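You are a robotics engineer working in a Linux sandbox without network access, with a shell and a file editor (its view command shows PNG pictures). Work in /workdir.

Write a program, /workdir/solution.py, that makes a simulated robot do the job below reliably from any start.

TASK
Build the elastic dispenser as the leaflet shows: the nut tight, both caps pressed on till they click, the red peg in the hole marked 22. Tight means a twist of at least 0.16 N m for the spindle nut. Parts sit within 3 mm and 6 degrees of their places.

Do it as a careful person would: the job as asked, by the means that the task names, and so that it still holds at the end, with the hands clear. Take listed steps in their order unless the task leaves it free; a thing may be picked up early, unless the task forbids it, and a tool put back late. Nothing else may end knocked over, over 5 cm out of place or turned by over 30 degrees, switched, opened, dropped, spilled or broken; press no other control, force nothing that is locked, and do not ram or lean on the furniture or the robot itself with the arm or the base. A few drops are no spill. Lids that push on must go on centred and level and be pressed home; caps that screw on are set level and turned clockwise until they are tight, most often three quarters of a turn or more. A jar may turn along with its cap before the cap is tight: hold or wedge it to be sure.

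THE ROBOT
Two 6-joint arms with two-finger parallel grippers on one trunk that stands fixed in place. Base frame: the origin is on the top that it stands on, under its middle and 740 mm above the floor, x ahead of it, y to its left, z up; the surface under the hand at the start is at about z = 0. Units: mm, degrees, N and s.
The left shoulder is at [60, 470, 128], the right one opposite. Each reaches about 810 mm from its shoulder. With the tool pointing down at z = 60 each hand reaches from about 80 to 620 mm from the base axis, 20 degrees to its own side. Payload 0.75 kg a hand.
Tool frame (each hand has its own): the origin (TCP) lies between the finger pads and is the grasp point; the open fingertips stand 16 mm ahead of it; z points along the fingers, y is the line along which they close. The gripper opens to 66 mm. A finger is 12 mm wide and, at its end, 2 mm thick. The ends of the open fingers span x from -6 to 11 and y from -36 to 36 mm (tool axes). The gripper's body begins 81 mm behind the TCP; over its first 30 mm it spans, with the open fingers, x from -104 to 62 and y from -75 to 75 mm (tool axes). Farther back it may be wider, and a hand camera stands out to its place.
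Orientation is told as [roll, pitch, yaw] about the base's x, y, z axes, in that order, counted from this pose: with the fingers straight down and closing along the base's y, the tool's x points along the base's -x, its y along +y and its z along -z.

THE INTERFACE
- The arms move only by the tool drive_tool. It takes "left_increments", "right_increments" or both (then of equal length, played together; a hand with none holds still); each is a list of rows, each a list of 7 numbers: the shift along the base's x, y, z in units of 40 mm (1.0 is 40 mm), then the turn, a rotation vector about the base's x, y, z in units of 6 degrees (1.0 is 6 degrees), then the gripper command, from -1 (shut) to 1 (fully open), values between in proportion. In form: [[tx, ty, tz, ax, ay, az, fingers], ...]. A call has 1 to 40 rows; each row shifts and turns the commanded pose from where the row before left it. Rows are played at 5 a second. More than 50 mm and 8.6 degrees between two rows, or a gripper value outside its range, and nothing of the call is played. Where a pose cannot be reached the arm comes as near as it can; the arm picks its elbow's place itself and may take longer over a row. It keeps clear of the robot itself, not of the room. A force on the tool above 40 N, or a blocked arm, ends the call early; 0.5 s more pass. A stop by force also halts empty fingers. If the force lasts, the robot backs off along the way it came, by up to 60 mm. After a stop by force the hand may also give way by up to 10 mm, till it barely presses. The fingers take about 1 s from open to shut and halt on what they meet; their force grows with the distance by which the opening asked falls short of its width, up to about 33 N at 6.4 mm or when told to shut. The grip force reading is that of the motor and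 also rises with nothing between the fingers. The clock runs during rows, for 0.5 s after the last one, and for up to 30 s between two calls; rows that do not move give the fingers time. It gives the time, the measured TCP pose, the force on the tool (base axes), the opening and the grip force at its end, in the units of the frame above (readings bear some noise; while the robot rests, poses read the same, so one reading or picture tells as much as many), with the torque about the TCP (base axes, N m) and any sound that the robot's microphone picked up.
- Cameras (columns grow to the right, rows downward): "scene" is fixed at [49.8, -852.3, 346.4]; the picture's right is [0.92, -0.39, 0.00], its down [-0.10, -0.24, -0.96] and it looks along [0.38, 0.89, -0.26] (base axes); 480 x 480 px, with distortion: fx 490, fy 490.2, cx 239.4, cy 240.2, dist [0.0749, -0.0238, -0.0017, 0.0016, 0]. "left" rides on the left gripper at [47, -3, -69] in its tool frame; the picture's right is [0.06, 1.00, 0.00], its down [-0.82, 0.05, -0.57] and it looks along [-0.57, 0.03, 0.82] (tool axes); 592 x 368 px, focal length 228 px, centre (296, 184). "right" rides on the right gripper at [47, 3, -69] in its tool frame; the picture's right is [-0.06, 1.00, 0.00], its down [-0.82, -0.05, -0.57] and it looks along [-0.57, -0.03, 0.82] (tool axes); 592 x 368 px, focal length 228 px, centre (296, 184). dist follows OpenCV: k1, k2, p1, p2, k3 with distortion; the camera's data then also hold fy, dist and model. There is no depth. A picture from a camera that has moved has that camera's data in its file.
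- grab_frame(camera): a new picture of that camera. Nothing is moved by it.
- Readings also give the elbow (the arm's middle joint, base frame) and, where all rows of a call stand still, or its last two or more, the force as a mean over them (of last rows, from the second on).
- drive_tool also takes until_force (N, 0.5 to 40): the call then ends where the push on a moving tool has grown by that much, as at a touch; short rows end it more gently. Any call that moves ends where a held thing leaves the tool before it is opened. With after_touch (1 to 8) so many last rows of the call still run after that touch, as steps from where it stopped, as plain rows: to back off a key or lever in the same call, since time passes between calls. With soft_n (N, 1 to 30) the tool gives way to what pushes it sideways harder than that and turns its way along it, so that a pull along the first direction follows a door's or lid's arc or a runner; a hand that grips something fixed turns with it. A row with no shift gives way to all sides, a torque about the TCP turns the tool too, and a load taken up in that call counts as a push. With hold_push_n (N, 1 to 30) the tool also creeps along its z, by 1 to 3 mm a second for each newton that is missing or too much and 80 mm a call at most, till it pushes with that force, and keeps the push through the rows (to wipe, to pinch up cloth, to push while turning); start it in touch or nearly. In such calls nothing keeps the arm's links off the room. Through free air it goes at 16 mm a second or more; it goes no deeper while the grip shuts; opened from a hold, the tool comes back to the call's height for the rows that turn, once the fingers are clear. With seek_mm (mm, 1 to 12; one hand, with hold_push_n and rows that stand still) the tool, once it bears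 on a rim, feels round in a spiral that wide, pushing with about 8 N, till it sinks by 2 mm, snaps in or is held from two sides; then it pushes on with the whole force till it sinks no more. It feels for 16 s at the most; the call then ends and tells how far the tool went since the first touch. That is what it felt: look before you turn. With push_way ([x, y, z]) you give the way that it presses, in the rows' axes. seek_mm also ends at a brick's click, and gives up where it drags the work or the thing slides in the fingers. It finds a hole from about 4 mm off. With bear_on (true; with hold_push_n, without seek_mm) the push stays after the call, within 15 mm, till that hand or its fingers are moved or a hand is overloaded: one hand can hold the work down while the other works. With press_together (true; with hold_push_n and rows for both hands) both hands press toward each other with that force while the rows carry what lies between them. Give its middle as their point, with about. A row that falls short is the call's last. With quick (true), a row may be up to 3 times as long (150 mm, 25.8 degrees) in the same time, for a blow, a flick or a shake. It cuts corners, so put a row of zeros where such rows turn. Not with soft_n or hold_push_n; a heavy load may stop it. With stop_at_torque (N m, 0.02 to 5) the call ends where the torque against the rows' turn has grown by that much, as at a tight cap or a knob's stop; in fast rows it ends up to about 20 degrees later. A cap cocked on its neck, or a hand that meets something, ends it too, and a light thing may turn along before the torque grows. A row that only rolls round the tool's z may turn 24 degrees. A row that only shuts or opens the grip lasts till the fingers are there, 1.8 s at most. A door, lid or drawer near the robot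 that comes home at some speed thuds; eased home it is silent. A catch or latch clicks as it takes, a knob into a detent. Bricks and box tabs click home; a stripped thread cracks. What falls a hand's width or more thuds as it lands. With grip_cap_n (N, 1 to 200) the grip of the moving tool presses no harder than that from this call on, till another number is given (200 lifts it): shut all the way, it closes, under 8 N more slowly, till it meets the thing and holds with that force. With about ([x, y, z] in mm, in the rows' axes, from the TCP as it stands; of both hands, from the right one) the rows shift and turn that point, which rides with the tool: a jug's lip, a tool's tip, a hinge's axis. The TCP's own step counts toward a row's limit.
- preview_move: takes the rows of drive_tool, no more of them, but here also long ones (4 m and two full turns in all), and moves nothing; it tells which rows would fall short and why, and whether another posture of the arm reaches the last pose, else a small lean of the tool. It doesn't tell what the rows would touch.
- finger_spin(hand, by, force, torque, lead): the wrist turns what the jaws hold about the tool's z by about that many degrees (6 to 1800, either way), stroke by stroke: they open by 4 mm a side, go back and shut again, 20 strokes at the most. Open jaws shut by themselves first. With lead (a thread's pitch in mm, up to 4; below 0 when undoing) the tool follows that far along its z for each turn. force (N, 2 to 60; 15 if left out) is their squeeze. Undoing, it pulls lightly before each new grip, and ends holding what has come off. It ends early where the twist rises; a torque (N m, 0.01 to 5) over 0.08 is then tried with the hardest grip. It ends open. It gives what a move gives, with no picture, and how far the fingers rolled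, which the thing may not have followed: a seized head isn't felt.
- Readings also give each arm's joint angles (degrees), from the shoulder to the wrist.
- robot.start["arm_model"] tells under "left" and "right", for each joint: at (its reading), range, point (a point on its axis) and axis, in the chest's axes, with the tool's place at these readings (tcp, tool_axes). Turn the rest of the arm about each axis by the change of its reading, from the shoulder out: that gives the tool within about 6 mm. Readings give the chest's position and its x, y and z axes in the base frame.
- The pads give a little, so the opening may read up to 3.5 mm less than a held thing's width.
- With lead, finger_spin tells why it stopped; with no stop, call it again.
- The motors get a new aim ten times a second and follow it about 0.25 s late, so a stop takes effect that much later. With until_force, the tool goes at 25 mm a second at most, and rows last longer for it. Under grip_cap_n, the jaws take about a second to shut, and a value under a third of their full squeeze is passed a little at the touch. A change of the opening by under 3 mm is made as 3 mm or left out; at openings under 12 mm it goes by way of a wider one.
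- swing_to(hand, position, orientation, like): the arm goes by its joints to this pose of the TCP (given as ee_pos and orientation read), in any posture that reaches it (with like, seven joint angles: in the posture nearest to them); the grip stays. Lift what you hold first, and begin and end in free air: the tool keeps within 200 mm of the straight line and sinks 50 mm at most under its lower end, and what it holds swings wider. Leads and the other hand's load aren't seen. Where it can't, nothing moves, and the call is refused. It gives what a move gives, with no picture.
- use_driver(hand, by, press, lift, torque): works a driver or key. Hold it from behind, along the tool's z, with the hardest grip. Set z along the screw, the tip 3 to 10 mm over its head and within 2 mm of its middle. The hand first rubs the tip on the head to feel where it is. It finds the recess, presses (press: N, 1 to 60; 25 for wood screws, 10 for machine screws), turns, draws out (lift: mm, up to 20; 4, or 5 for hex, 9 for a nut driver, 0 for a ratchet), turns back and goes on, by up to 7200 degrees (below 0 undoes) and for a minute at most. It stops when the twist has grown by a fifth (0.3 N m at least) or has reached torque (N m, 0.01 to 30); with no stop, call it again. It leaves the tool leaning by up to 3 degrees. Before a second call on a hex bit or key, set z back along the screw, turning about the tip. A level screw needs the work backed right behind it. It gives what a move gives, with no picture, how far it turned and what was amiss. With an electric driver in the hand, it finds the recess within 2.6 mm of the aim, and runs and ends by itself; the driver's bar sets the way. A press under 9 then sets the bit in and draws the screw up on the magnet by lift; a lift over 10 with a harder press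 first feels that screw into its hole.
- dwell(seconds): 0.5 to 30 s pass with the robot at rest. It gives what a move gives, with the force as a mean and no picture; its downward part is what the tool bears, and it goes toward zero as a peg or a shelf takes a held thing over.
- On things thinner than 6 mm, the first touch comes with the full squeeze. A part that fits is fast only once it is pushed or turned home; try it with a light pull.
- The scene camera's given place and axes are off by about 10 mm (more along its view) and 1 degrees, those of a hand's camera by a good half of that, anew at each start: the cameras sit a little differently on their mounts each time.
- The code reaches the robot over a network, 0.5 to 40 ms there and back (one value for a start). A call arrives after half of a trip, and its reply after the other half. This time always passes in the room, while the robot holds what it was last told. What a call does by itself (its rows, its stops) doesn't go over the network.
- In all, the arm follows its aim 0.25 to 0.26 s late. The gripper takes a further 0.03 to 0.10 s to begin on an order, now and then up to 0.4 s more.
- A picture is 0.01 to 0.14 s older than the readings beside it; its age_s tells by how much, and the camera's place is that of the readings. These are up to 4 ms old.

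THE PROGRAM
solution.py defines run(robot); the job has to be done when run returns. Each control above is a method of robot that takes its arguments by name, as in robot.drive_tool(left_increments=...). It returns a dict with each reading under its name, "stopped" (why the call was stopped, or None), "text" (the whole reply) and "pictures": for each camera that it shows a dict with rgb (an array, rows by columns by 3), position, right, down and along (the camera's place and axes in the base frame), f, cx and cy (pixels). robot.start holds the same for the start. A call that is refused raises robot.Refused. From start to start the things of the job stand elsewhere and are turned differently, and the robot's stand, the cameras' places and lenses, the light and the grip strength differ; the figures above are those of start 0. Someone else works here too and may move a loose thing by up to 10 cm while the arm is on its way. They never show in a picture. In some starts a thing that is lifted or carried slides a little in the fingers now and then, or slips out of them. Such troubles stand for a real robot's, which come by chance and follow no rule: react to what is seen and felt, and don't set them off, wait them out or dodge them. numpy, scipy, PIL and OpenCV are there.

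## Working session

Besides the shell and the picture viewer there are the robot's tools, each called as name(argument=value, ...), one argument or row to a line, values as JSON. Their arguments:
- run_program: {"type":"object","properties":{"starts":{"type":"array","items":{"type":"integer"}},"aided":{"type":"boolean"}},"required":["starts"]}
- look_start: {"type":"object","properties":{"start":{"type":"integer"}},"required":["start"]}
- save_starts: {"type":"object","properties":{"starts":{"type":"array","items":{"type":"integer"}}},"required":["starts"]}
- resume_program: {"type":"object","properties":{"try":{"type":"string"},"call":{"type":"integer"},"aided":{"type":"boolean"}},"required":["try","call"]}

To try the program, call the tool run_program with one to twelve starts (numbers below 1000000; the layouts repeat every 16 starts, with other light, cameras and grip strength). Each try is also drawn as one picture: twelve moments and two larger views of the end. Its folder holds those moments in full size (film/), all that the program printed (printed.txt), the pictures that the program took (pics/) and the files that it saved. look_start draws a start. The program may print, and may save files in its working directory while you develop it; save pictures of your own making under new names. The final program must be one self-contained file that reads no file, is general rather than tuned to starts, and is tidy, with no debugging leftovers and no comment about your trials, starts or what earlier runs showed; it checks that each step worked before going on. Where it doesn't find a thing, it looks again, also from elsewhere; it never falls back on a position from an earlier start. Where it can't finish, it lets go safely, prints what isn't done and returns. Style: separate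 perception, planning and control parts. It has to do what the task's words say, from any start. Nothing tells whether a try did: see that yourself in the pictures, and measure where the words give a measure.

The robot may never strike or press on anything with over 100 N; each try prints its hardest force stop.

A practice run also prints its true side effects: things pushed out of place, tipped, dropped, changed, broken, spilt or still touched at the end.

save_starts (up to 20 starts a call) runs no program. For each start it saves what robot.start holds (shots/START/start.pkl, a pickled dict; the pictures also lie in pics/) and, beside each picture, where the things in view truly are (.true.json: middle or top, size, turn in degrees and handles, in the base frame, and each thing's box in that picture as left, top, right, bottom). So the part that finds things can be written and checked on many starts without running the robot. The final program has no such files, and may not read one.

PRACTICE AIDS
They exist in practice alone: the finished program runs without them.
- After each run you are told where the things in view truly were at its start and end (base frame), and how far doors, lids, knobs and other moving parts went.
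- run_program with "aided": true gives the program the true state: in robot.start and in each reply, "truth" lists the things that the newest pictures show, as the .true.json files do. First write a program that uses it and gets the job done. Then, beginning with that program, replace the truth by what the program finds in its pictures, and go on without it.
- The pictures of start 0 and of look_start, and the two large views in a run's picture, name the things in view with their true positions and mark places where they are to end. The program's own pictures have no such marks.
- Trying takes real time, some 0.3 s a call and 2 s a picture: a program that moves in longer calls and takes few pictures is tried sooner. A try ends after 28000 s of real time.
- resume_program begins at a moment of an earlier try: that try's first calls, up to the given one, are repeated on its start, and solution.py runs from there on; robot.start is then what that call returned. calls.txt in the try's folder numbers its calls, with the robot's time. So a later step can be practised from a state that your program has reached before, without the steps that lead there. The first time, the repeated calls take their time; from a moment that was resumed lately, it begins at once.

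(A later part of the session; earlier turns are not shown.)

View /workdir/runs/042_start313/film.png

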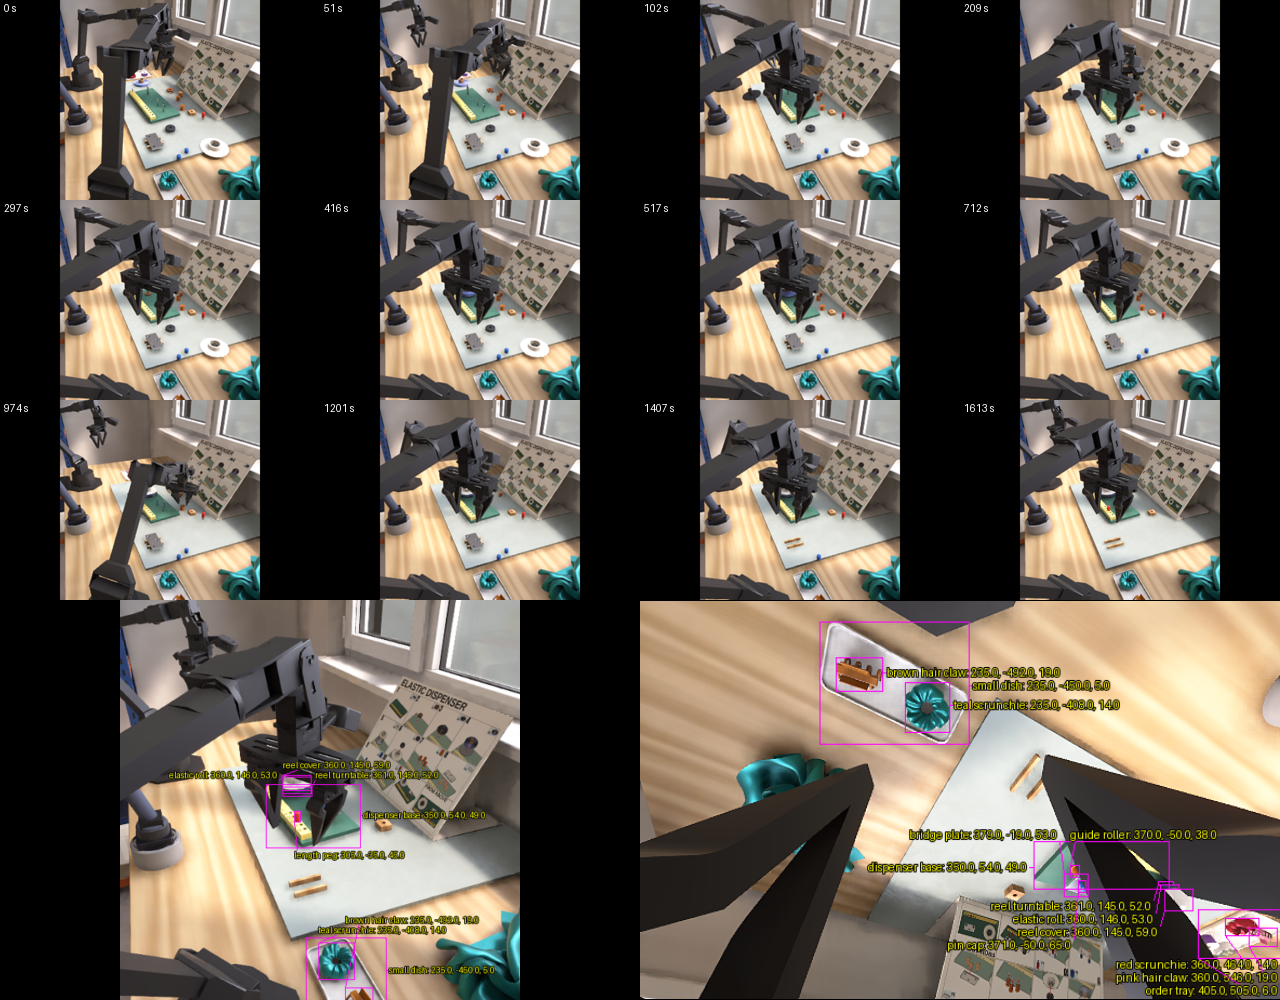

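```bash
cd /workdir && sed -n 1,45p runs/042_start343/dbg.txt | cut -c1-200; grep -n "nut" runs/042_start313/dbg.txt | cut -c1-160; grep -h "boss" runs/042_start*/dbg.txt | cut -c1-160
```

```text
0 == brake washer  clock 0.0 cpu 0
13 misfits [0.9 1.4 1.2 1.6 2.7 1.3] [0.7]
38 misfits [0.9 1.4 1.1 1.6 2.8 1.4 1.1 0.8 0.7 0.8 0.8 1.4 2.  0.9] [0.7 0.5]
50 base s0.95 n725 [-0.1  0.   0. ] s0.97 n753 [ 0.1 -0.1  0.1] s0.96 n451 [-0.3 -0.2  0.2] s0.95 n451 [ 0.2 -0.   0.2]
50 stock turntable[241 269  32]t0m0.92 cover[ 453 -298   21]t0m1.04 plate[ 268 -238   25]t3m0.98 roll[389 359  29]t0m1.06 nut[ 357 -179   18]t2m1.05 roller[409 213  23]t1m1.08 roller[492 244  24]t0m1.
55 inspect washer[ 454 -298   24]t10m0.98
55 TROUBLE neither arm reaches the place
83 base s0.80 n480 [-0.3 -0.5  0.7] s0.97 n440 [-0.3 -0.2  0.6] s0.98 n449 [-0.4 -0.1  0.3] s0.91 n621 [ 0.2 -0.1  0.3]
83 stock turntable[241 269  32]t0m1.00 cover[ 453 -298   22]t0m1.09 plate[ 267 -238   25]t2m0.96 roll[390 359  28]t0m1.06 nut[ 357 -179   18]t1m1.08 washer[487 162  23]t2m0.87 roller[492 244  24]t1m1.
88 base s0.89 n618 [-0.   0.1  0.6] s0.96 n682 [ 0.4  0.6 -0.3]
88   base near s0.89 n617 d[-0.  -0.2  0.6]
88   base near s0.97 n684 d[ 0.1  0.2 -0.3]
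88 seat None None
93 inspect washer[487 161  23]t0m0.86
93 plan left final True tilt 16 cost 3.8
96 above washer[487 162  23]t0m0.90 moved [-0.2  0.1  0.2] arm [-1.2 -0.  21.1]
97   lower [ 0.9 -0.1 14.4] F[-1. -0.  1.]
98   lower [-0.2  1.1  7.8] F[ 0. -1.  0.]
99   lower [0.5 1.1 2.1] F[ 1. -1.  1.]
100   lower [-0.6  1.  -1.1] F[-1.  1.  1.]
100 at grasp [-0.5  1.1 -1.1]
101 width 35.5 force 9.1
105   in fingers s0.84 n91 turn[ 0.2 -0.6 -0.2] shift[-0.7  0.1  1.5]
105   base near s0.85 n179 d[-0.2  0.1  0.4]
105 hover [ 0.1 -1.2 68. ] lean 0.8 yaw 0.0
105 == hover brake washer  clock 313.8 cpu 116
106   lower [-0.4 -0.  21.2] F[ 1. -2.  1.]
107   lower [-0.3 -0.6 19.3] F[ 1. -1.  1.]
108   lower [-0.5 -0.2 15.4] F[-0. -1.  2.]
109   lower [ 0.4  0.  12. ] F[ 2. -3.  3.]
110   lower [ 0.4  0.  11.6] F[1. 0. 2.]
111   lower [ 0.  -0.6  6.3] F[ 0. -1.  1.]
112   lower [-0.1 -0.3  4.2] F[ 2. -2.  3.]
113   lower [ 0.4 -1.1  3.2] F[ 1. -3.  5.]
114   lower [ 0.9 -1.3 -0.5] F[ 3. -6.  3.]
114 entered [ 0.9 -1.3 41.5] F[ 3. -6.  3.]
115   lower [ 0.8 -1.1 32.8] F[ 3. -6.  3.]
116   lower [ 0.7 -1.3 29.3] F[ 2. -6.  4.]
117   lower [ 1.  -1.  25.7] F[ 2. -4.  4.]
118   lower [ 0.9 -1.1 20.6] F[ 1. -3.  3.]
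119   lower [ 0.8 -1.1 16.4] F[ 2. -4.  3.]
120   lower [ 0.7 -1.1 12.2] F[ 2. -4.  3.]
121   lower [ 0.8 -1.3  6.7] F[ 2. -3.  4.]
122   lower [ 0.7 -1.3 -0.4] F[ 2. -2.  3.]
122 down [ 0.7 -1.3  4.7] F[ 2. -2.  3.]
5:50 stock turntable[186 237  31]t10m0.98 cover[ 459 -338   19]t1m0.96 plate[ 259 -234   26]t0m0.92 roll[389 314  26]t1m1.11 nut[ 351 -182   19]t3m1.08 washer[5
176:241 == spindle nut  clock 544.1 cpu 117
177:246 inspect nut[ 352 -182   19]t1m1.02
178:246   nut over 0.77 boss 0.00 upright 0.88
180:249 above nut[ 352 -182   19]t1m1.02 moved [-0.1 -0.1 -0.3] arm [-1.   0.1 22.5]
194:271 inspect nut[236   2  20]t1m0.99
195:271   nut over 0.70 boss 0.00 upright 0.83
197:275 above nut[236   2  20]t1m1.03 moved [ 0.1 -0.1 -0.1] arm [ 0.9 -0.7 27. ]
208:285 == hover spindle nut  clock 634.3 cpu 131
221:298 seat nut[369 141  89]t1m0.99 [0.1 0.1 7.6]
222:298 == fasten spindle nut  clock 655.7 cpu 133
266:519 seat nut[366 142  81]t1m0.73 [ 0.3  0.2 -0.2]
240   nut over 0.78 boss 0.00 upright 0.89
265   nut over 0.72 boss 0.00 upright 0.83
246   nut over 0.77 boss 0.00 upright 0.88
271   nut over 0.70 boss 0.00 upright 0.83
228   nut over 0.80 boss 0.01 upright 0.90
285   nut over 0.79 boss 0.00 upright 0.91
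307   nut over 0.79 boss 0.00 upright 0.91
224   nut over 0.70 boss 0.00 upright 0.83
246   nut over 0.64 boss 0.00 upright 0.75
262   nut over 0.80 boss 0.00 upright 0.92
244   nut over 0.78 boss 0.00 upright 0.90
268   nut over 0.77 boss 0.00 upright 0.89
256   nut over 0.72 boss 0.00 upright 0.85
277   nut over 0.72 boss 0.00 upright 0.83
```

```bash
cd /workdir && cat src/60_arm.py src/50_planning.py
```

```text
# ----------------------------------------------------------------------------
# Control: one arm
# ----------------------------------------------------------------------------

class Arm:
    """Moves a tool to true poses, closing the loop on the readings.

    The commanded joints are the wanted ones, less their sag, plus a lead that overcomes their
    friction, plus a bias that takes up whatever else the readings show.
    """

    FRICTION = np.array([0.25, 0.56, 0.5, 0.12, 0.11, 0.28])
    LEAST_MOVE = np.array([0.08, 0.08, 0.08, 0.04, 0.04, 0.08])
    GAIN = 0.8
    ROWS_PER_CALL, SETTLING_ROWS = 40, 2

    def __init__(self, robot, side, calibration, readings):
        self.robot, self.side, self.calibration, self.readings = robot, side, calibration, readings
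        self.chain = calibration.chains[side]
        self.asked, self.clicks = FULL_OPEN, 0
        self.guess_command()
        self.command[:3, :3] = TOOL_DOWN

    def reading(self, name):
        return np.asarray(self.readings[f"{self.side}_{name}"], float)

    @property
    def joints(self):
        R = Rotation.from_euler("xyz", self.reading("orientation"), degrees=True).as_matrix()
        return self.chain.backward(pose(R @ TOOL_DOWN, self.reading("ee_pos")))

    @property
    def tool(self):
        return self.calibration.tool(self.side, self.joints)

    @property
    def opening(self):
        return float(self.reading("width"))

    @property
    def load(self):
        """The upward force on the tool."""
        return float(self.reading("contact_force")[2])

    @property
    def bias(self):
        return self.chain.backward(self.command) - (self.joints + self.lead - self.chain.sag(self.joints))

    def guess_command(self):
        """Takes the arm as hanging from a command that the robot has set by itself."""
        sag = self.chain.sag(self.joints)
        self.lead = np.clip(sag, -self.FRICTION, self.FRICTION)
        self.command = self.chain.forward(self.joints + self.lead - sag)

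    def play(self, commands, **options):
        """Runs through commanded poses, one a row, and lets the arm come to rest."""
        commands = commands + commands[-1:] * self.SETTLING_ROWS
        rows = [[*map(float, np.r_[(b - a)[:3, 3] / 40, np.degrees(turn_of(b[:3, :3] @ a[:3, :3].T)) / 6]),
                 2 * self.asked / FULL_OPEN - 1] for a, b in zip([self.command] + commands, commands)]
        for first in range(0, len(rows), self.ROWS_PER_CALL):
            batch = rows[first:first + self.ROWS_PER_CALL]
            try:
                reply = self.robot.drive_tool(**{f"{self.side}_increments": batch}, **options)
            except self.robot.Refused as refusal:
                raise Trouble(f"a move was refused: {refusal}") from refusal
            self.readings.update(reply)
            self.command = commands[first + len(batch) - 1]
            self.clicks += any(sound in reply["text"].lower() for sound in ("click", "snap"))
            if reply["stopped"]:
                self.guess_command()
                raise Trouble(f"the {self.side} arm was stopped: {reply['stopped']}")

    def follow(self, path):
        """Runs through joint readings, one a row."""
        start = before = self.joints
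        bias, lead, driven, commands = self.bias, self.lead, np.zeros(6, bool), []
        for joints in path:
            moves = np.abs(joints - before) > self.LEAST_MOVE
            lead, driven = np.where(moves, np.sign(joints - before) * self.FRICTION, lead), driven | moves
            before = np.where(moves, joints, before)
            commands.append(self.chain.forward(joints + lead - self.chain.sag(joints) + bias))
        self.play(commands)
        moved = self.joints - start
        slid = driven & ((np.abs(moved) > 1.5) | (moved * np.sign(lead) > 2 * self.LEAST_MOVE))
        self.lead = np.where(slid, lead, np.clip(path[-1] + lead - self.joints, -self.FRICTION, self.FRICTION))

    def rest(self, bias=None):
        """Takes the lead off the joints, and the strain that has built up since bias was read."""
        joints = self.joints
        command = self.chain.forward(joints - self.chain.sag(joints) + (self.bias if bias is None else bias))
        self.play(self.line(self.command, command, 10.0))
        self.lead = np.clip(joints - self.joints, -self.FRICTION, self.FRICTION)

    def line(self, start, end, pace):
        """Poses along a straight way, eased in and out, of about pace mm a row at the fastest."""
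        first, last = self.chain.backward(start), self.chain.backward(end)
        turned = max(np.degrees(np.linalg.norm(turn_of(end[:3, :3] @ start[:3, :3].T))),
                     np.abs(last - first)[[0, 3, 5]].sum())
        count = int(np.ceil(1.3 * max(np.linalg.norm(end[:3, 3] - start[:3, 3]) / pace, turned / 6.5, 0.1)))
        shares = np.arange(1, count + 1) / count
        shares -= 0.3 * np.sin(2 * np.pi * shares) / (2 * np.pi)
        return [pose(self.chain.forward(first + share * (last - first))[:3, :3],
                     start[:3, 3] + share * (end[:3, 3] - start[:3, 3])) for share in shares]

    def move(self, *stations, pace=38.0):
        path = [self.tool]
        for station in stations:
            path += self.line(path[-1], station, pace)
        self.follow([self.calibration.joints(self.side, tool) for tool in path[1:]])

    def rise(self, height):
        self.move(shifted(self.tool, height * UP), pace=10.0)

    def spin(self, degrees):
        """Turns the last joint alone, clockwise as seen from above."""
        lead = np.sign(degrees) * self.FRICTION[5]
        count, degrees = int(np.ceil(abs(degrees) / 20)), degrees + lead - self.chain.sign * self.lead[5]
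        self.play([self.command @ pose(turn_z(degrees * (k + 1) / count)) for k in range(count)])
        self.lead[5] = self.chain.sign * lead

    def nudge(self, frame, aim, drop=0.0, gain=GAIN):
        """Lowers a frame of the tool by drop while the wrist swings and turns it over the aim's."""
        def error(joints):
            place = self.calibration.tool(self.side, joints) @ frame
            return np.r_[(aim - place)[:2, 3], turn_of(aim[:3, :3] @ place[:3, :3].T)[2], (aim - place)[2, 3]]

        joints, used = self.joints, [3, 4, 5, 1][:3 + (drop > 0)]
        wanted = error(joints) * (1 - gain, 1 - gain, 1 - gain, 1) + (0, 0, 0, drop)
        if drop:
            joints = self.calibration.joints(self.side, shifted(self.tool, -drop * UP))
        levers = np.array([error(joints) - error(joints + np.eye(6)[k]) for k in used])
        joints[used] += np.linalg.solve(levers.T[:len(used)], (error(joints) - wanted)[:len(used)])
        self.follow([(self.joints + joints) / 2, joints])

    def travel(self, target, terrain, load=()):
        """Goes up, across and down to a pose, clear of the terrain with the hand and its load."""
        points = np.concatenate([hand_points(max(self.opening, self.asked))[::2], np.reshape(load, (-1, 3))])
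        start = self.tool
        low = min(start[2, 3], target[2, 3])
        way = [start] + self.line(start, target, 14.0)
        clear = max(tool[2, 3] + terrain.rises(apply(tool, points))[2] for tool in way) + 16
        level = max(clear, low)
        stations = [shifted(tool, (level - tool[2, 3]) * UP) for tool in (start, target) if tool[2, 3] < level - 3]
        self.move(*stations, target)

    def lower(self, frame, aim, step=4.0, gain=GAIN, force=7.0):
        """Brings a frame of the tool down on a plumb line to the aim; gives the height that is left.

        Where something stops it, it pushes with about that force and is then left bearing only lightly.
        """
        stalls, free, calm = 0, self.bias, self.load
        for _ in range(60):
            height, touching = (self.tool @ frame - aim)[2, 3], self.load - calm > 3.5
            if height < 0.8 or stalls == 4 or (stalls and self.load - calm > force):
                break
            drop = min(step, 2.0 if touching else max(height, 2.0))
            self.nudge(frame, aim, drop, gain * (stalls < 2 and not touching))
            sunk = height - (self.tool @ frame - aim)[2, 3]
            stalls = stalls + 1 if sunk < 0.3 * drop else 0
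            if sunk > 0.6 * drop and self.load - calm < 3.5:
                free, calm = self.bias, (calm + self.load) / 2
            note(f"  lower {(self.tool @ frame - aim)[:3, 3].round(1)} F{self.reading('contact_force').round()}", 2)  #D
        if stalls:
            self.rest(free)
        return height

    def grip(self, opening, squeeze=200.0):
        """Asks for an opening in mm, with no more than a squeeze in N, and waits for the fingers."""
        self.asked = float(np.clip(opening, 0, FULL_OPEN))
        self.play([self.command] * (2 if squeeze > 30 else 8), grip_cap_n=squeeze)

    def holds(self, width):
        return self.asked == 0 and -9 < self.opening - width < 2

    def look(self):
        picture = self.robot.grab_frame(camera=self.side)["pictures"][self.side]
        return HandView(picture, self.side, self.joints, self.opening, self.calibration)
# ----------------------------------------------------------------------------
# Planning
# ----------------------------------------------------------------------------

LONGEST_STRETCH = 585.0
JOINT_LIMITS = np.array([(-120, 150), (-40, 64), (15, 160), (-100, 100), (22, 119), (-162, 162)], float)


def reachable(chain, tool, stretch=LONGEST_STRETCH):
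    joints, (least, most) = chain.backward(tool), JOINT_LIMITS.T
    return chain.stretch(tool) <= stretch and bool(np.all((least < joints) & (joints < most)))


def lean(toward, degrees):
    """The rotation that swings a hanging tool's fingers toward a bearing."""
    return turn(heading(toward - 90) * np.radians(degrees))


def parking(chain):
    return pose(tool_turn(30 * chain.sign), (190, -390 * chain.sign, 260))


def viewpoint(chain, point, distance, spin, outward=0.0, sideways=0.0):
    """A tool pose whose camera has the point in the free part of its picture, or None.

    spin turns the hand from the arm's own bearing; it leans in or out as far as it has to.
    """
    way = bearing(point - chain.shoulder)
    in_tool = np.array([47.0, 0.0, -68.5]) + distance * unit([-0.2, 0.0, 1.0])
    for degrees in sorted(np.arange(-30, 56, 5), key=lambda degrees: abs(degrees - outward)):
        R = lean(way + 90, sideways) @ lean(way, degrees) @ tool_turn(way + spin)
        tool = pose(R, point - R @ in_tool)
        if reachable(chain, tool, LONGEST_STRETCH - 15):
            return tool
    return None


CLUTTER = 40.0
ROBOT_FEET = (((0, 0), 75), ((40, 470), 125), ((40, -470), 125))


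def height_map(things):
    """The heights of the tops of (shape, place) things over the table."""
    heights = np.zeros(GRID.shape[:2], np.float32)
    for shape, place in things:
        corners = apply(place, shape.corners)
        (x0, y0), (x1, y1) = cell_of(corners.min(0) - 3), cell_of(corners.max(0) + 3)
        window, to_shape = heights[x0:x1 + 1, y0:y1 + 1], inverse(place)
        start = apply(to_shape, GRID[x0:x1 + 1, y0:y1 + 1].reshape(-1, 3) + 400 * UP)
        for solid in shape.solids:
            near, far = solid.span(start, np.tile(-to_shape[:3, 2], (len(start), 1)), 0.3)
            np.maximum(window, np.where(near < far, 400 - near, 0).reshape(window.shape), out=window)
    return heights


def widened(heights, margin):
    size = 2 * int(round(margin / CELL)) + 1
    return cv2.dilate(heights, cv2.getStructuringElement(cv2.MORPH_ELLIPSE, (size, size)))


class Terrain:
    """The heights of all that stands on the table, for a hand that comes from above.

    Beside the board other things may lie, except close to a part of the kit.
    """

    def __init__(self, board, things, bare=()):
        local = apply(inverse(board), GRID)
        heights = np.full(GRID.shape[:2], CLUTTER, np.float32)
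        for part in bare:
            heights[np.linalg.norm(GRID - part.middle * (1, 1, 0), axis=2) < part.kind.width / 2 + 34] = 0
        self.inset = (BOARD_HALF - np.abs(local[..., :2])).min(2)
        heights[self.inset > 0] = BOARD_TOP
        leaflet = (local[..., 0] > LEAFLET_FOOT - 4) & (np.abs(local[..., 1]) < LEAFLET_HALF_WIDTH + 4)
        heights[leaflet] = 20 + LEAFLET_SLOPE * (local[leaflet, 0] - LEAFLET_FOOT + 4)
        for at, radius in ROBOT_FEET:
            heights[np.linalg.norm(GRID[..., :2] - at, axis=2) < radius] = 110
        self.heights = np.maximum(heights, height_map([(Shape(BOARD.solids[1:]), board), *things]))
        self.tight, self.loose, self.wide = (widened(self.heights, margin) for margin in (2, 6, 14))

    def rises(self, points):
        """How far points have to rise to clear the things, with three side margins."""
        cells = cell_of(points)
        return np.array([(heights[cells] - points[:, 2]).max() for heights in (self.tight, self.loose, self.wide)])

    def free_spots(self, radius):
        """Places on the board where a part of this radius can be set down."""
        free = self.inset > min(radius, 14) + 8
        free &= widened(self.heights * (self.inset > 0), radius + 8) < BOARD_TOP + 1
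        free &= widened(self.heights * (GRID[..., 0] < 150), radius + 8) < 100
        return GRID[::6, ::6][free[::6, ::6]] + BOARD_TOP * UP


# A way to move a part: the arm, the tool's pose for the pick, the part's poses of which one is
# to be reached, and whether those are its seat.
Move = namedtuple("Move", "cost side pick targets final")
TILTS = (0, 8, 16, 24, 32, 40, 45, 50, -10, -20, -30, -35, -40)
YAWS = range(0, 360, 10)
TIP_CLEARANCE = 2.0
STEEPEST_AT_SEAT = 55.0
NUT_BELOW_TOOL = 15.0
DRAG = 28.0


def by_its_ends(held):
    return abs(held[1, 2]) > 0.7


def grip_width(kind, held):
    return kind.shape.height if by_its_ends(held) else kind.width


def pick_opening(width):
    return min(width + 16, FULL_OPEN)


def release_opening(width):
    return width + 9


def posture_cost(chain, tool):
    """Grows as the arm nears the ends of its reach; infinite beyond them."""
    if not (reachable(chain, tool, 598) and reachable(chain, shifted(tool, 45 * UP), 603)):
        return np.inf
    stretch, (_, shoulder, _, roll, pitch, spin) = chain.stretch(tool), chain.backward(tool)
    excess = np.maximum([(stretch - 545) / 30, (stretch - 572) / 9, (-20 - shoulder) / 12, (45 - pitch) / 15,
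                         (pitch - 105) / 10, (abs(spin) - 125) / 40, angle_between(tool[:3, 2], -UP) / 22], 0)
    return excess @ excess + abs(spin) / 400 + abs(roll) / 80


def placing_cost(chain, tool, checks, slack):
    """The cost of a tool pose, and how far it has to be raised to clear the (terrain, points) checks."""
    cost = posture_cost(chain, tool)
    if cost == np.inf:
        return cost, 0.0
    tight, loose, wide = np.max([terrain.rises(apply(tool, points)) for terrain, points in checks], 0) + TIP_CLEARANCE
    rise = max(tight, 0.0)
    crowding = 1.2 * ramp(loose - rise, 0, 6) + 0.5 * ramp(wide - rise, 0, 10)
    return (cost + 0.3 * rise + crowding if rise <= slack else np.inf), rise


def squared_to(tool, part):
    """The part's pose in the tool's frame; a round part is turned about its axis to lie square in the fingers."""
    held = inverse(tool) @ part.place
    if part.kind is not BRIDGE:
        held[:3, :3] = held[:3, :3] @ turn_z(bearing(held[0 if by_its_ends(held) else 1, :3]) - 90)
    return held


def centred(held, kind):
    """A part's pose in the tool's frame once the fingers have shut on it."""
    across = held[:3, 2 if by_its_ends(held) else 1]
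    square = turn_between(across, (0, np.sign(across[1]), 0)) @ held[:3, :3]
    middle = kind.shape.height / 2 * UP
    return pose(square, apply(held, middle) * (1, 0, 1) - square @ middle)


class Planner:
    """Chooses arm and grip for a part, and a place in between where one grip cannot do it."""

    def __init__(self, chains, terrain):
        """terrain(part) gives the Terrain with that part added, or without it for None."""
        self.chains, self.terrain, self.bare = chains, terrain, terrain(None)
        self.hands = {}

    def hand(self, opening):
        if opening not in self.hands:
            self.hands[opening] = hand_points(opening)
        return self.hands[opening]

    def picks(self, part, side):
        """For each angle between tool and part, the cheapest pick as (cost, tool)."""
        kind, axis = part.kind, part.place[:3, 2]
        standing = abs(axis[2]) > 0.7
        level = turn_between(UP, axis * np.sign(axis[2])) if standing else np.eye(3)
        along = bearing(part.place[:3, 0] if standing else axis)
        ways = [(kind.width, kind.grip, 0.0, yaws)
                for yaws in ([YAWS] if standing and kind is not BRIDGE else [[along], [along + 180]])]
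        if not standing:
            ways += [(kind.shape.height, kind.shape.height / 2, 2.0, [along + quarter]) for quarter in (90, -90)]
        with_part = self.terrain(part)
        for tilt, (width, height, extra, yaws) in product(TILTS, ways):
            checks, options = [(with_part, self.hand(pick_opening(width))), (self.bare, self.hand(width))], []
            for yaw in yaws:
                R = level @ tool_turn(yaw, tilt)
                tool = pose(R, apply(part.place, height * UP) - R @ GRIP_POINT)
                cost, rise = placing_cost(self.chains[side], tool, checks, 5.0)
                options.append((cost + extra, shifted(tool, rise * UP)))
            cost, tool = min(options, key=lambda option: option[0])
            if cost < np.inf:
                yield cost, tool

    def put(self, kind, side, held, targets, steepest=90.0, slack=5.0):
        """The cheapest of the part's target poses as (cost, pose), raised as the hand needs it."""
        width = grip_width(kind, held)
        checks = [(self.bare, self.hand(release_opening(width))), (self.bare, self.hand(width))]
        best = (np.inf, None)
        for extra, target in targets:
            tool = target @ inverse(held)
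            if angle_between(tool[:3, 2], -UP) <= steepest:
                cost, rise = placing_cost(self.chains[side], tool, checks, slack)
                best = min(best, (cost + extra, shifted(target, rise * UP)), key=lambda option: option[0])
        return best

    def move(self, part, picks, targets, final):
        """The cheapest Move from (side, cost, tool) picks to (extra cost, pose) targets, or None."""
        best = None
        for side, cost, tool in sorted(picks, key=lambda pick: pick[1]):
            if best is None or cost < best.cost:
                cost += self.put(part.kind, side, squared_to(tool, part), targets,
                                 STEEPEST_AT_SEAT if final else 90.0)[0]
                if cost < (best.cost if best else np.inf):
                    best = Move(cost, side, tool, targets, final)
        return best

    def all_picks(self, part):
        return [(side, *pick) for side in SIDES for pick in self.picks(part, side)]

    def plan(self, part, seat):
        """The next Move on the part's way to its seat, or None."""
        picks, seated = self.all_picks(part), seat_poses(part.kind, seat)
        best = self.move(part, picks, seated, True)
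        rest = 90 * round(part.lean / 90)
        for rest, enough in ((max(rest - 90, 0), 6), (rest, np.inf))[:1 + (rest > 0)]:
            if best is None or best.cost > enough:
                best = cheapest_move([best] + [self.relay(part, picks, spot, rest, seated)
                                               for spot in self.relay_spots(part, seat)])
        return best

    def relay_spots(self, part, seat):
        """A few free places, spread out, near both the part's arm and the seat's."""
        spots = self.bare.free_spots(part.kind.shape.radius)
        shoulders = [min((chain.shoulder for chain in self.chains.values()), key=lambda shoulder: gap(shoulder, point))
                     for point in (part.middle, seat[:3, 3])]
        strain = sum(np.maximum(np.linalg.norm((spots - shoulder)[:, :2], axis=1) - 450, 0) for shoulder in shoulders)
        room = distance_transform_edt(self.bare.heights < BOARD_TOP + 1, CELL)[cell_of(spots)]
        costs = strain - 1.5 * np.minimum(room, 90) + 0.05 * np.linalg.norm(spots - part.middle, axis=1)
        chosen = []
        for spot in spots[np.argsort(costs)]:
            if len(chosen) < 5 and all(gap(spot, other) > 45 for other in chosen):
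                chosen.append(spot)
        return chosen

    def relay(self, part, picks, spot, rest, seated):
        """The Move that sets the part down at a spot, leaning by rest; it bears the cost of the further way.

        A part that is being turned over may be let go at a slant and tip the last bit by itself.
        """
        kind, turning = part.kind, part.lean - rest > 45
        slants = (0, 10, 20) if turning and kind in (CAP, ROLLER) else (0,)
        targets = [(slant / 8, resting(kind, turn_z(yaw) @ turn([0, way * np.radians(rest + slant), 0]), spot))
                   for yaw, slant, way in product(YAWS, slants, (1, -1) if turning or rest else (1,))]
        move = self.move(part, picks, targets, False)
        if move is None:
            return None
        R = self.put(kind, move.side, squared_to(move.pick, part), targets)[1][:3, :3]
        axis = {0: UP, 90: heading(bearing(R[:, 2])), 180: -UP}[rest]
        there = Part(kind, resting(kind, turn_between(R[:, 2], axis) @ R, spot))
        picks = self.all_picks(there)
        onward = cheapest_move([self.move(there, picks, seated, True),
                                rest and self.relay(there, picks, spot, rest - 90, seated)])
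        return onward and move._replace(cost=move.cost + onward.cost + 3)

    def way_out(self, part):
        """The level shift that takes a hemmed-in part past the fewest things to where the fingers have room."""
        corners = part.corners
        room = circle_edge(part.middle, part.kind.width / 2 + 22)[0]

        def hindrance(heights, points):
            return np.maximum(heights[cell_of(points)] - corners[:, 2].min() - 2, 0).mean()

        def cost(shift):
            way = corners + np.linspace(0.2, 1, 5)[:, None, None] * shift
            return hindrance(self.bare.wide, room + shift) + 15 * hindrance(self.bare.tight, way)

        return min((DRAG * heading(degrees) for degrees in YAWS), key=cost)

    def touch(self, point, favoured, shift):
        """The arm and the tool's pose that set the shut fingertips on a point and can go on by a shift."""
        options = []
        for side, tilt, yaw in product(SIDES, (0, 8, 16, 24), YAWS):
            R = tool_turn(yaw, tilt)
            tool = pose(R, point - R @ FINGERTIPS[:3, 3])
            checks = [(self.bare, self.hand(0.0) + share * shift @ R) for share in (0.0, 0.5, 1.0)]
            cost = placing_cost(self.chains[side], tool, checks, 0.0)[0]
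            options.append((cost + tilt / 8 + 0.3 * (side != favoured), side, tool))
        return self.cheapest(options)

    def spinner(self, nut, stroke):
        """The arm and the upright tool's pose, in line with the nut, at the start of a stroke."""
        options = []
        for side, chain in self.chains.items():
            tool = pose(TOOL_DOWN, nut.place[:3, 3] + NUT_BELOW_TOOL * UP)
            unturned = pose(tool_turn(bearing(tool[:3, 3] - chain.shoulder)), tool[:3, 3])
            cost = chain.stretch(tool) if reachable(chain, unturned, 600) else np.inf
            joints = np.r_[chain.backward(tool)[:5], -chain.sign * stroke / 2]
            options.append((cost, side, chain.forward(joints)))
        return self.cheapest(options)

    @staticmethod
    def cheapest(options):
        cost, side, tool = min(options, key=lambda option: option[0])
        if cost == np.inf:
            raise Trouble("neither arm reaches the place")
        return side, tool


def cheapest_move(moves):
    return min(filter(None, moves), key=lambda move: move.cost, default=None)


def resting(kind, R, spot):
    """The pose of a part that is turned by R and touches the surface, with its middle over a spot."""
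    middle = R[:, 2] * kind.shape.height / 2
    return pose(R, spot - np.r_[middle[:2], (kind.shape.corners @ R[2]).min()])


def seat_poses(kind, seat, yaw=None):
    """A part's poses on its seat, with extra costs that favour a yaw where one is given."""
    turns = (0,) if kind is BRIDGE else range(-180, 180, 10)
    if kind is BRIDGE or yaw is None:
        return [(0.0, seat @ pose(turn_z(degrees))) for degrees in turns]
    return [(abs(degrees) / 4, seat @ pose(turn_z(yaw + degrees))) for degrees in turns]


def likeliest_offset(misses):
    """Where to aim next, after a part has stood on the rim at these offsets from the first aim."""
    if not misses:
        return np.zeros(3)
    offsets = np.stack(np.meshgrid(*[np.arange(-5, 5.1, 0.25)] * 2, 0, indexing="ij"), -1)[:, :, 0]
    chance = np.exp(-(offsets ** 2).sum(2) / (2 * 1.6 ** 2))
    for miss in misses:
        chance *= 1 - 0.85 * np.exp(-(np.linalg.norm((offsets - miss)[..., :2], axis=2) / 1.5) ** 4)
    return offsets.reshape(-1, 3)[cv2.GaussianBlur(chance, (0, 0), 3).argmax()]
```

```bash
cd /workdir && grep "stock" runs/042_start343/dbg.txt | cut -c1-600; cat src/45_scene.py src/40_parts.py; cat tmp/t34.py
```

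```text
50 stock turntable[241 269  32]t0m0.92 cover[ 453 -298   21]t0m1.04 plate[ 268 -238   25]t3m0.98 roll[389 359  29]t0m1.06 nut[ 357 -179   18]t2m1.05 roller[409 213  23]t1m1.08 roller[492 244  24]t0m1.07 roller[533 -22  25]t0m1.04 cap[ 317 -314   20]t0m0.87 cap[ 355 -335   20]t1m0.87 peg[ 540 -178   29]t1m0.92 washer[ 453 -297   25]t11m0.91 washer[488 161  20]t16m0.80
83 stock turntable[241 269  32]t0m1.00 cover[ 453 -298   22]t0m1.09 plate[ 267 -238   25]t2m0.96 roll[390 359  28]t0m1.06 nut[ 357 -179   18]t1m1.08 washer[487 162  23]t2m0.87 roller[492 244  24]t1m1.12 roller[409 213  24]t0m1.11 roller[533 -22  25]t0m1.06 cap[ 318 -314   20]t1m0.90 cap[ 356 -335   19]t1m0.86 peg[ 541 -178   29]t1m0.95
611 stock plate[ 267 -238   24]t3m0.96 roller[501  52  24]t0m1.05 cap[ 317 -314   19]t1m0.89 peg[ 540 -178   29]t1m0.92 cap[ 356 -335   19]t1m0.82
RAISED_LEVELS = (26.0, 40.0, 53.0, 68.0)


class Scene:
    """What is known of the table: the board, the base, and the parts, loose or fitted."""

    def __init__(self, board, base):
        self.board, self.base = board, base
        self.loose, self.fitted = [], []

    def seated(self, kind, seat):
        return Part(kind, self.base @ pose(p=seat))

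    def parts(self, without=None):
        return [self.seated(*step) for step in self.fitted] + [part for part in self.loose if part is not without]

    def things(self, without=None):
        """All that stands on the board, as (shape, place), the base first."""
        return [(BASE, self.base)] + [(part.kind.shape, part.place) for part in self.parts(without)]

    def follow_base(self, views):
        """Brings the base's place up to date from the views that show most of it; tells whether it was found."""
        plate = apply(self.base, list(product(range(-140, 141, 35), (-60, 0, 60), [PLATE_TOP])))
        views = sorted(views, key=lambda view: -view.sees(plate).sum())[:4]
        others = self.things()[1:1 + len(self.fitted)]
        fits = [fit_base(view, self.base, (5, 5, 1.5, 0.3, 0.3, 2), others) for view in views]
        note("base " + " ".join(f"s{fit.support:.2f} n{fit.count} {(fit.place - self.base)[:3, 3].round(1)}" for fit in fits), 1)  #D
        fits = [fit for fit in fits if fit.support > 0.7 and fit.count > 100]
        fits = fits or list(filter(None, map(find_base, views)))
        if fits:
            self.base = flat_on_board(np.average([fit.place for fit in fits], 0, [fit.count for fit in fits]))
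        return bool(fits)

    def take_stock(self, views):
        """Finds the loose parts: first those that are plain to see, then the rest, also on top of other things."""
        kinds = sorted(LEAFLET_ORDER, key=lambda kind: -kind.shape.radius)
        self.loose, doubtful = [], []
        for kind in kinds:
            for part in self.seek(kind, views, ()):
                (self.loose if part.merit > SURE else doubtful).append(part)
        for kind in kinds:
            self.loose += self.seek(kind, views, RAISED_LEVELS, [part for part in doubtful if part.kind is kind])
        note("stock " + " ".join(f"{show(p)}" for p in self.loose), 1)  #D

    def seek(self, kind, views, raised_levels, guesses=()):
        """Candidates for the parts of a kind that are still missing, and the guesses that hold up."""
        known = [part for part in self.parts() if part.merit > DOUBTFUL]
        things = [(BASE, self.base)] + [(part.kind.shape, part.place) for part in known]
        twins = [(kind.shape, part.place) for part in known if part.kind is kind]
        if len(twins) >= len(kind.seats):
            return []
        floor, free = height_map(things), within_work_area(self.board, GRID) & (height_map(twins) == 0)
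        places = dict.fromkeys((BOARD_TOP, BOARD_TOP + 10 if kind in (WASHER, BRIDGE) else 0.0), free & (floor == 0))
        for level in raised_levels:
            places[level] = free * widened(np.float32(np.abs(floor - level) < 8), kind.shape.radius)
        views = [view.without(known, kind) for view in views]
        found = find_parts(kind, views, places, len(kind.seats) - len(twins), things)
        found += [refit(part, best_views(views, part.middle, 2, kind.shape.radius), others=things) for part in guesses]
        return distinct([part for part in found if part.merit > 0])

    def base_near(self, view, seat, others=()):
        """The base's place as one picture has it, at its truest near a seat, or None if it is not there."""
        fit = fit_base(view, self.base, (1.5, 1.5, 1, 0.15, 0.15, 0.5), [*others, *self.things()[1:]],
                       self.base @ pose(p=seat))
        note(f"  base near s{fit.support:.2f} n{fit.count} d{(apply(fit.place, seat) - apply(self.base, seat)).round(1)}", 1)  #D
        hidden = fit.count <= 40 * fit.support
        return self.base if hidden else fit.place if fit.support > 0.65 else None

    def on_seat(self, kind, seat, views):
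        """The part that is on this seat's pin or in its hole, at any height, or None."""
        middle = apply(self.base, seat)
        others = [(BASE, self.base)] + [(part.kind.shape, part.place) for part in self.parts()
                                        if part.kind is not kind or gap(part.middle, middle) > 8]
        best = None
        for height in np.arange(0, kind.entry - seat[2] + 6, 6):
            tilt = 6.0 if height else 1.5
            part = refit(self.seated(kind, seat + height * UP), views, (1.2, 1.2, 3, tilt, tilt, 1.5),
                         (6, 4, 3, 2, 1.5), others)
            there = gap(part.place[:3, 3], middle) < 3.5 and part.place[2, 3] > middle[2] - 3
            if there and part.merit > (best.merit + 0.05 if best else 0):
                best = part
            if best and best.merit > 0.8:
                break
        return best


def in_fingers(kind, view, held, others=()):
    """A held part's pose in the tool's frame, also if it has slid, or None if it is not seen there."""
    pivot, best = view.tool @ pose(p=GRIP_POINT), None
    for ahead, down, tilt, widest in [(0, 0, 0, 4), *product((0, -6, 6), (0, 7, -5), (0, -14, 14), (12,))]:
        guess = pivot @ small([ahead, 0, down, 0, np.radians(tilt), 0]) @ pose(p=-GRIP_POINT) @ held
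        reaches = [reach for reach in (12, 7, 4, 2.5, 2, 2) if reach <= widest]
        fit = fit_shape(kind.shape, [view], guess, (3, 0.3, 2.5, 0.8, 5, 1.2), reaches, others, pivot)
        if best is None or (fit.strength > best.strength + 0.03 and fit.count >= best.count):
            best = fit
    note(f"  in fingers s{best.support:.2f} n{best.count} turn{(offset_of(inverse(view.tool) @ best.place @ inverse(held)) / DEGREES)[3:].round(1)} shift{(inverse(view.tool) @ best.place - held)[:3, 3].round(1)}", 1)  #D
    return inverse(view.tool) @ best.place if best.support > 0.45 else None
# ----------------------------------------------------------------------------
# Perception: the board and the parts
# ----------------------------------------------------------------------------

FLIP = turn([np.pi, 0, 0])
LEAST_SUPPORT, DOUBTFUL, SURE = 0.52, 0.72, 0.85


class Part:
    """A part of the kit as it was last seen."""

    def __init__(self, kind, place, merit=1.0):
        self.kind, self.place, self.merit = kind, place, merit

    @property
    def middle(self):
        return apply(self.place, UP * self.kind.shape.height / 2)

    @property
    def corners(self):
        return apply(self.place, self.kind.shape.corners)

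    @property
    def lean(self):
        """Degrees from standing upright."""
        return angle_between(self.place[:3, 2], UP)


def find_board(views, base):
    """The board's place, sought round the base that stands on it, or None."""
    guesses = [pose(p=(*(base[:2, 3] + offset), 0)) for offset in product((115, 135, 155), (-15, 0, 15))]
    fits = [fit_shape(BOARD, views, guess, (15, 15, 0.01, 0.01, 0.01, 2), (16, 10, 6, 3, 2)) for guess in guesses]
    fit = max(fits, key=lambda fit: fit.count)
    return fit.place if fit.support > 0.3 else None


def board_colour(views, board):
    """The logarithms of the board's colour in one camera's views."""
    points = apply(board, [(x, y, BOARD_TOP) for x, y in product(range(-280, 80, 20), range(-350, 351, 20))
                           if abs(x + 130) > 110 or abs(y) > 180])
    return np.median(np.concatenate([view.colours(points[view.sees(points)]) for view in views]), 0)


def within_work_area(board, points):
    local = apply(inverse(board), points)
    behind_leaflet = (local[..., 0] > LEAFLET_FOOT + 5) & (np.abs(local[..., 1]) < LEAFLET_HALF_WIDTH)
    return ~behind_leaflet & (local[..., 0] > -400) & (local[..., 0] < 200) & (np.abs(local[..., 1]) < 500)


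def blended(views, height, measure):
    """The mean over the views of a measure of their maps of one level."""
    total, weight = 0.0, 0.02
    for view in views:
        colours, worth = view.from_above(height)
        total, weight = total + worth * measure(colours - np.float32(view.grey)), weight + worth
    return total / weight


def edge_directions(colours):
    """Edges as complex numbers of twice their normal's angle, strong ones no larger than 1."""
    slope = cv2.Sobel(colours, -1, 0, 1) + 1j * cv2.Sobel(colours, -1, 1, 0)
    doubled = (slope * slope).sum(2)
    return doubled / (np.abs(doubled) + 0.6)


def correlated(image, points, weights):
    """For each cell of a map, the mean of the weighted cells at these level offsets from it."""
    cells = np.round(points[:, :2] / CELL).astype(int)
    half = np.abs(cells).max() + 4
    stencil = np.zeros((2 * half + 1, 2 * half + 1))
    np.add.at(stencil, tuple((cells + half).T), weights / len(points))
    return cv2.filter2D(np.float32(image), -1, cv2.GaussianBlur(stencil, (0, 0), 0.8))


def likeness(kind, views, level):
    """A map of how much each place looks like a part on this level: by hue and, unless it is small, by outline."""
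    if kind.shape.radius < SMALL:
        own = unit(kind.hue).astype(np.float32)
        tint = blended(views, level + 0.55 * kind.shape.height, lambda colours: np.maximum(
            -np.diff(colours) @ own - 1.2 * np.abs(np.diff(colours) @ (own[::-1] * np.float32([1, -1]))), 0))
        patch, around = (cv2.GaussianBlur(tint, (0, 0), size / CELL) for size in (0.5 * kind.shape.radius, 16))
        return patch - around
    body = kind.shape.solids[0]
    top = body.corners[:, 2].max()
    edges = blended(views, level + top, edge_directions)
    hue = blended(views, level + top, lambda colours: np.float32(1 - ramp(hue_error(kind, colours), 1, 2)))
    points, _, out = (np.concatenate(column) for column in zip(*body.edges(1e3 * UP)))
    points, out = points[points[:, 2] > top - 0.1], out[points[:, 2] > top - 0.1]
    scores = []
    for yaw in range(0, 180, 10 if kind is BRIDGE else 180):
        rim, ways = points @ turn_z(yaw).T, (out @ turn_z(yaw).T @ (1, 1j, 0)) ** 2
        outline = correlated(edges.real, rim, ways.real) + correlated(edges.imag, rim, ways.imag)
        scores.append(outline * correlated(hue, np.r_[0.6 * rim, 0.75 * rim], 1.0))
    return np.max(scores, 0)


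def peaks(scores, radius):
    """The places of a map's peaks, from the highest down to a quarter of it."""
    least = max(scores.max() / 4, 0.04)
    while scores.max() > least:
        point = GRID[np.unravel_index(scores.argmax(), scores.shape)].astype(float)
        yield point
        scores = scores * (np.linalg.norm(GRID - point, axis=2) > radius)


def best_views(views, point, count, radius=8.0):
    """The views that show most of a disc round a point, and from nearest by."""
    disc = np.concatenate([circle_edge(point, share * radius)[0] for share in (0.3, 1.0)])
    shown = [(view.sees(disc).mean(), view) for view in views]
    ranked = sorted(shown, key=lambda pair: -pair[0] / np.linalg.norm(point - pair[1].camera[:3, 3]))
    return [view for share, view in ranked if share > 0.4][:count]


def hue_error(kind, colour):
    """How far a colour, taken against the board's, is from a kind's; 1 is what light can explain."""
    hue, own = -np.diff(colour), np.array(kind.hue)
    strength = np.clip(hue @ own / (own @ own), 0.45, 1.5)
    return np.linalg.norm(hue - strength[..., None] * own, axis=-1) / (0.13 + 0.25 * np.linalg.norm(own))


def rim_hue_error(kind, place, views, others=()):
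    """The hue_error of what the pictures have just inside the outline of a part at this place."""
    colours = []
    for view in views:
        match = view.edge_matches(kind.shape, place, others, 1.5)
        if match is not None:
            rim = match.cues == kind.shape.solids[0].colour
            if rim.any():
                inside = view.project(apply(place, match.points[rim])) - 2.5 * match.normals[rim]
                colours.append(log_colour(view.sample(view.rgb, inside[None])[0]) - view.grey)
    return hue_error(kind, np.median(np.concatenate(colours), 0)) if colours else np.inf


def bore_evidence(shape, place, views):
    """From -1 to 1: whether the bores that face the cameras look dark."""
    signs = []
    for view, hole in product(views, shape.holes):
        centre = apply(place, hole.centre)
        if hole.dark and hole.facing * unit(view.camera[:3, 3] - centre) @ place[:3, 2] > 0.4:
            inner, outer = (view.colours(apply(place, circle_edge(hole.centre, share * hole.radius)[0])).mean()
                            for share in (0.4, 1.5))
            signs.append(2 * ramp(outer - inner, 0.1, 0.4) - 1)
    return np.mean(signs) if signs else 0.0


def resting_turns(kind):
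    """The ways in which a part can rest, each with the height of its middle."""
    half = kind.shape.height / 2
    if kind is BRIDGE:
        return [(turn_z(yaw), half) for yaw in range(0, 360, 30)]
    turns = [(np.eye(3), half)] + [(FLIP, half)] * (kind in (CAP, PEG))
    if kind in (NUT, ROLLER, CAP, PEG):
        turns += [(turn_z(yaw) @ turn([0, np.pi / 2, 0]), kind.shape.radius)
                  for yaw in range(0, 180 if kind is ROLLER else 360, 45)]
    if kind.shape.radius > SMALL:
        turns += [(lean(toward, degrees), half + 8)
                  for degrees, toward in product((25, 55) if kind is NUT else (25,), range(0, 360, 45))]
    return turns


def refit(part, views, doubt=(5, 5, 5, 4, 4, 8), reaches=(8, 5, 3, 2, 1.5), others=()):
    """The part fitted to the views from where it is thought to be; its merit is 0 where it is not there."""
    shape = part.kind.shape
    fit = fit_shape(shape, views, part.place, doubt, reaches, others, pivot=pose(p=part.middle))
    there = (fit.support > LEAST_SUPPORT and fit.count > 25
             and rim_hue_error(part.kind, fit.place, views, others) < 1 + ramp(fit.support, 0.7, 1.0))
    return Part(part.kind, fit.place, there * (fit.support + 0.15 * bore_evidence(shape, fit.place, views)))


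def identify(kind, views, point, level, others=()):
    """The best fit of a kind of part that rests near a point, on about this level; a leaning one is sought widely."""
    best = None
    for R, height in resting_turns(kind):
        guess = pose(R, np.r_[point[:2], level + height] - R[:, 2] * kind.shape.height / 2)
        if 0.5 < R[2, 2] < 0.99:
            part = refit(Part(kind, guess), views, (10, 10, 10, 10, 10, 20), (16, 12, 8, 5, 3, 2, 1.5), others)
        else:
            part = refit(Part(kind, guess), views, (6, 6, 8, 4, 4, 20), others=others)
        part.merit *= 1.0 if part.lean < 30 else 0.92
        best = part if best is None or part.merit > best.merit else best
        if best.merit > SURE and kind is not BRIDGE:
            break
    return best


def either_way_up(nut, views, others):
    """A lying nut with its boss down or up; the knob looks the same both ways, so bore and boss have to tell."""
    places = sorted((nut.place, nut.place @ pose(FLIP, 22 * UP)), key=lambda place: place[2, 2])
    over, upright = (fit_shape(NUT.shape, views, place, (1, 1, 1, 1, 1, 1), (2, 1.5), others) for place in places)
    boss = fit_shape(NUT_BOSS, views, over.place, (0.5, 0.5, 1, 0.5, 0.5, 0.5), (2, 1.5))
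    note(f"  nut over {over.support:.2f} boss {boss.support:.2f} upright {upright.support:.2f}", 1)  #D
    return (over if over.support + boss.support > upright.support + 0.12 else upright).place


def find_parts(kind, views, places, count, others=()):
    """Up to count parts of a kind, the likeliest first; places maps, for each level, where one may rest."""
    scores = np.array([likeness(kind, views, level) * allowed for level, allowed in places.items()])
    levels, found = list(places), []
    for point in islice(peaks(scores.max(0), 8 + 0.4 * kind.shape.radius), count + 7):
        level = levels[scores[(slice(None), *cell_of(point))].argmax()]
        near = best_views(views, point + (level + kind.shape.height / 2) * UP, 2, kind.shape.radius)
        part = identify(kind, near, point, level, others) if near else None
        if part and part.merit > 0 and -8 < part.middle[2] < 100:
            found = distinct(found + [part])
        if sum(part.merit > SURE for part in found) >= count:
            break
    return found[:count]


def distinct(parts):
    """The parts by falling merit, without those that overlap a better one."""
    kept = []
    for part in sorted(parts, key=lambda part: -part.merit):
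        if all(gap(part.middle, other.middle) > 1.2 * min(part.kind.shape.radius, other.kind.shape.radius)
               for other in kept):
            kept.append(part)
    return kept
# offline take_stock at the surveys of runs: run[:call,...]; prints the differences from the log
exec(open('/workdir/tmp/pv.py').read()); VERB[0]=False
import re
PP=lambda s:[(m[0],[int(v) for v in m[1].split()],int(m[2]),float(m[3])) for m in re.findall(r'(\w+)\[([^\]]*)\]t(\d+)m([\d.]+)',s)]
near=lambda p,Q:any(p[0]==q[0] and max(abs(u-v) for u,v in zip(p[1],q[1]))<6 and abs(p[2]-q[2])<8 for q in Q)
for a in sys.argv[1:]:
    run,*cs=a.split(':'); log={int(l.split()[0]):l for l in open(f'/workdir/runs/{run}/dbg.txt') if ' stock ' in l}; pf=pic_files(run)
    for c in (map(int,cs[0].split(',')) if cs else list(log)[:1]):
        fs=sorted(glob.glob(f'/workdir/runs/{run}/cp*.pkl'))[1:]; ok=[f for f in fs if int(f[-8:-4])<=c]
        L=U_(open(ok[-1] if ok else fs[0],'rb')).load()[0].lookout; sc=L.scene
        if c==list(log)[0]: sc.fitted=[]; vs=[view_of(f,L.calibration) for side in SIDES for n,f in [x for x in pf if side in x[1] and x[0]<=c][-6:]]
        else: vs=[view_of(f,L.calibration) for n,f in pf if c-28<n<=c][-12:]
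        t=time.time(); sc.follow_base(vs); sc.take_stock(vs); A,B=PP(' '.join(show(p) for p in sc.loose)),PP(log[c])
        print(run[-3:],c,f'{time.time()-t:.0f}s',len(A),len(B),'new',[p for p in A if not near(p,B)],'old',[p for p in B if not near(p,A)],'low',[(p[0],p[3]) for p in A if p[3]<.85],flush=True)
```

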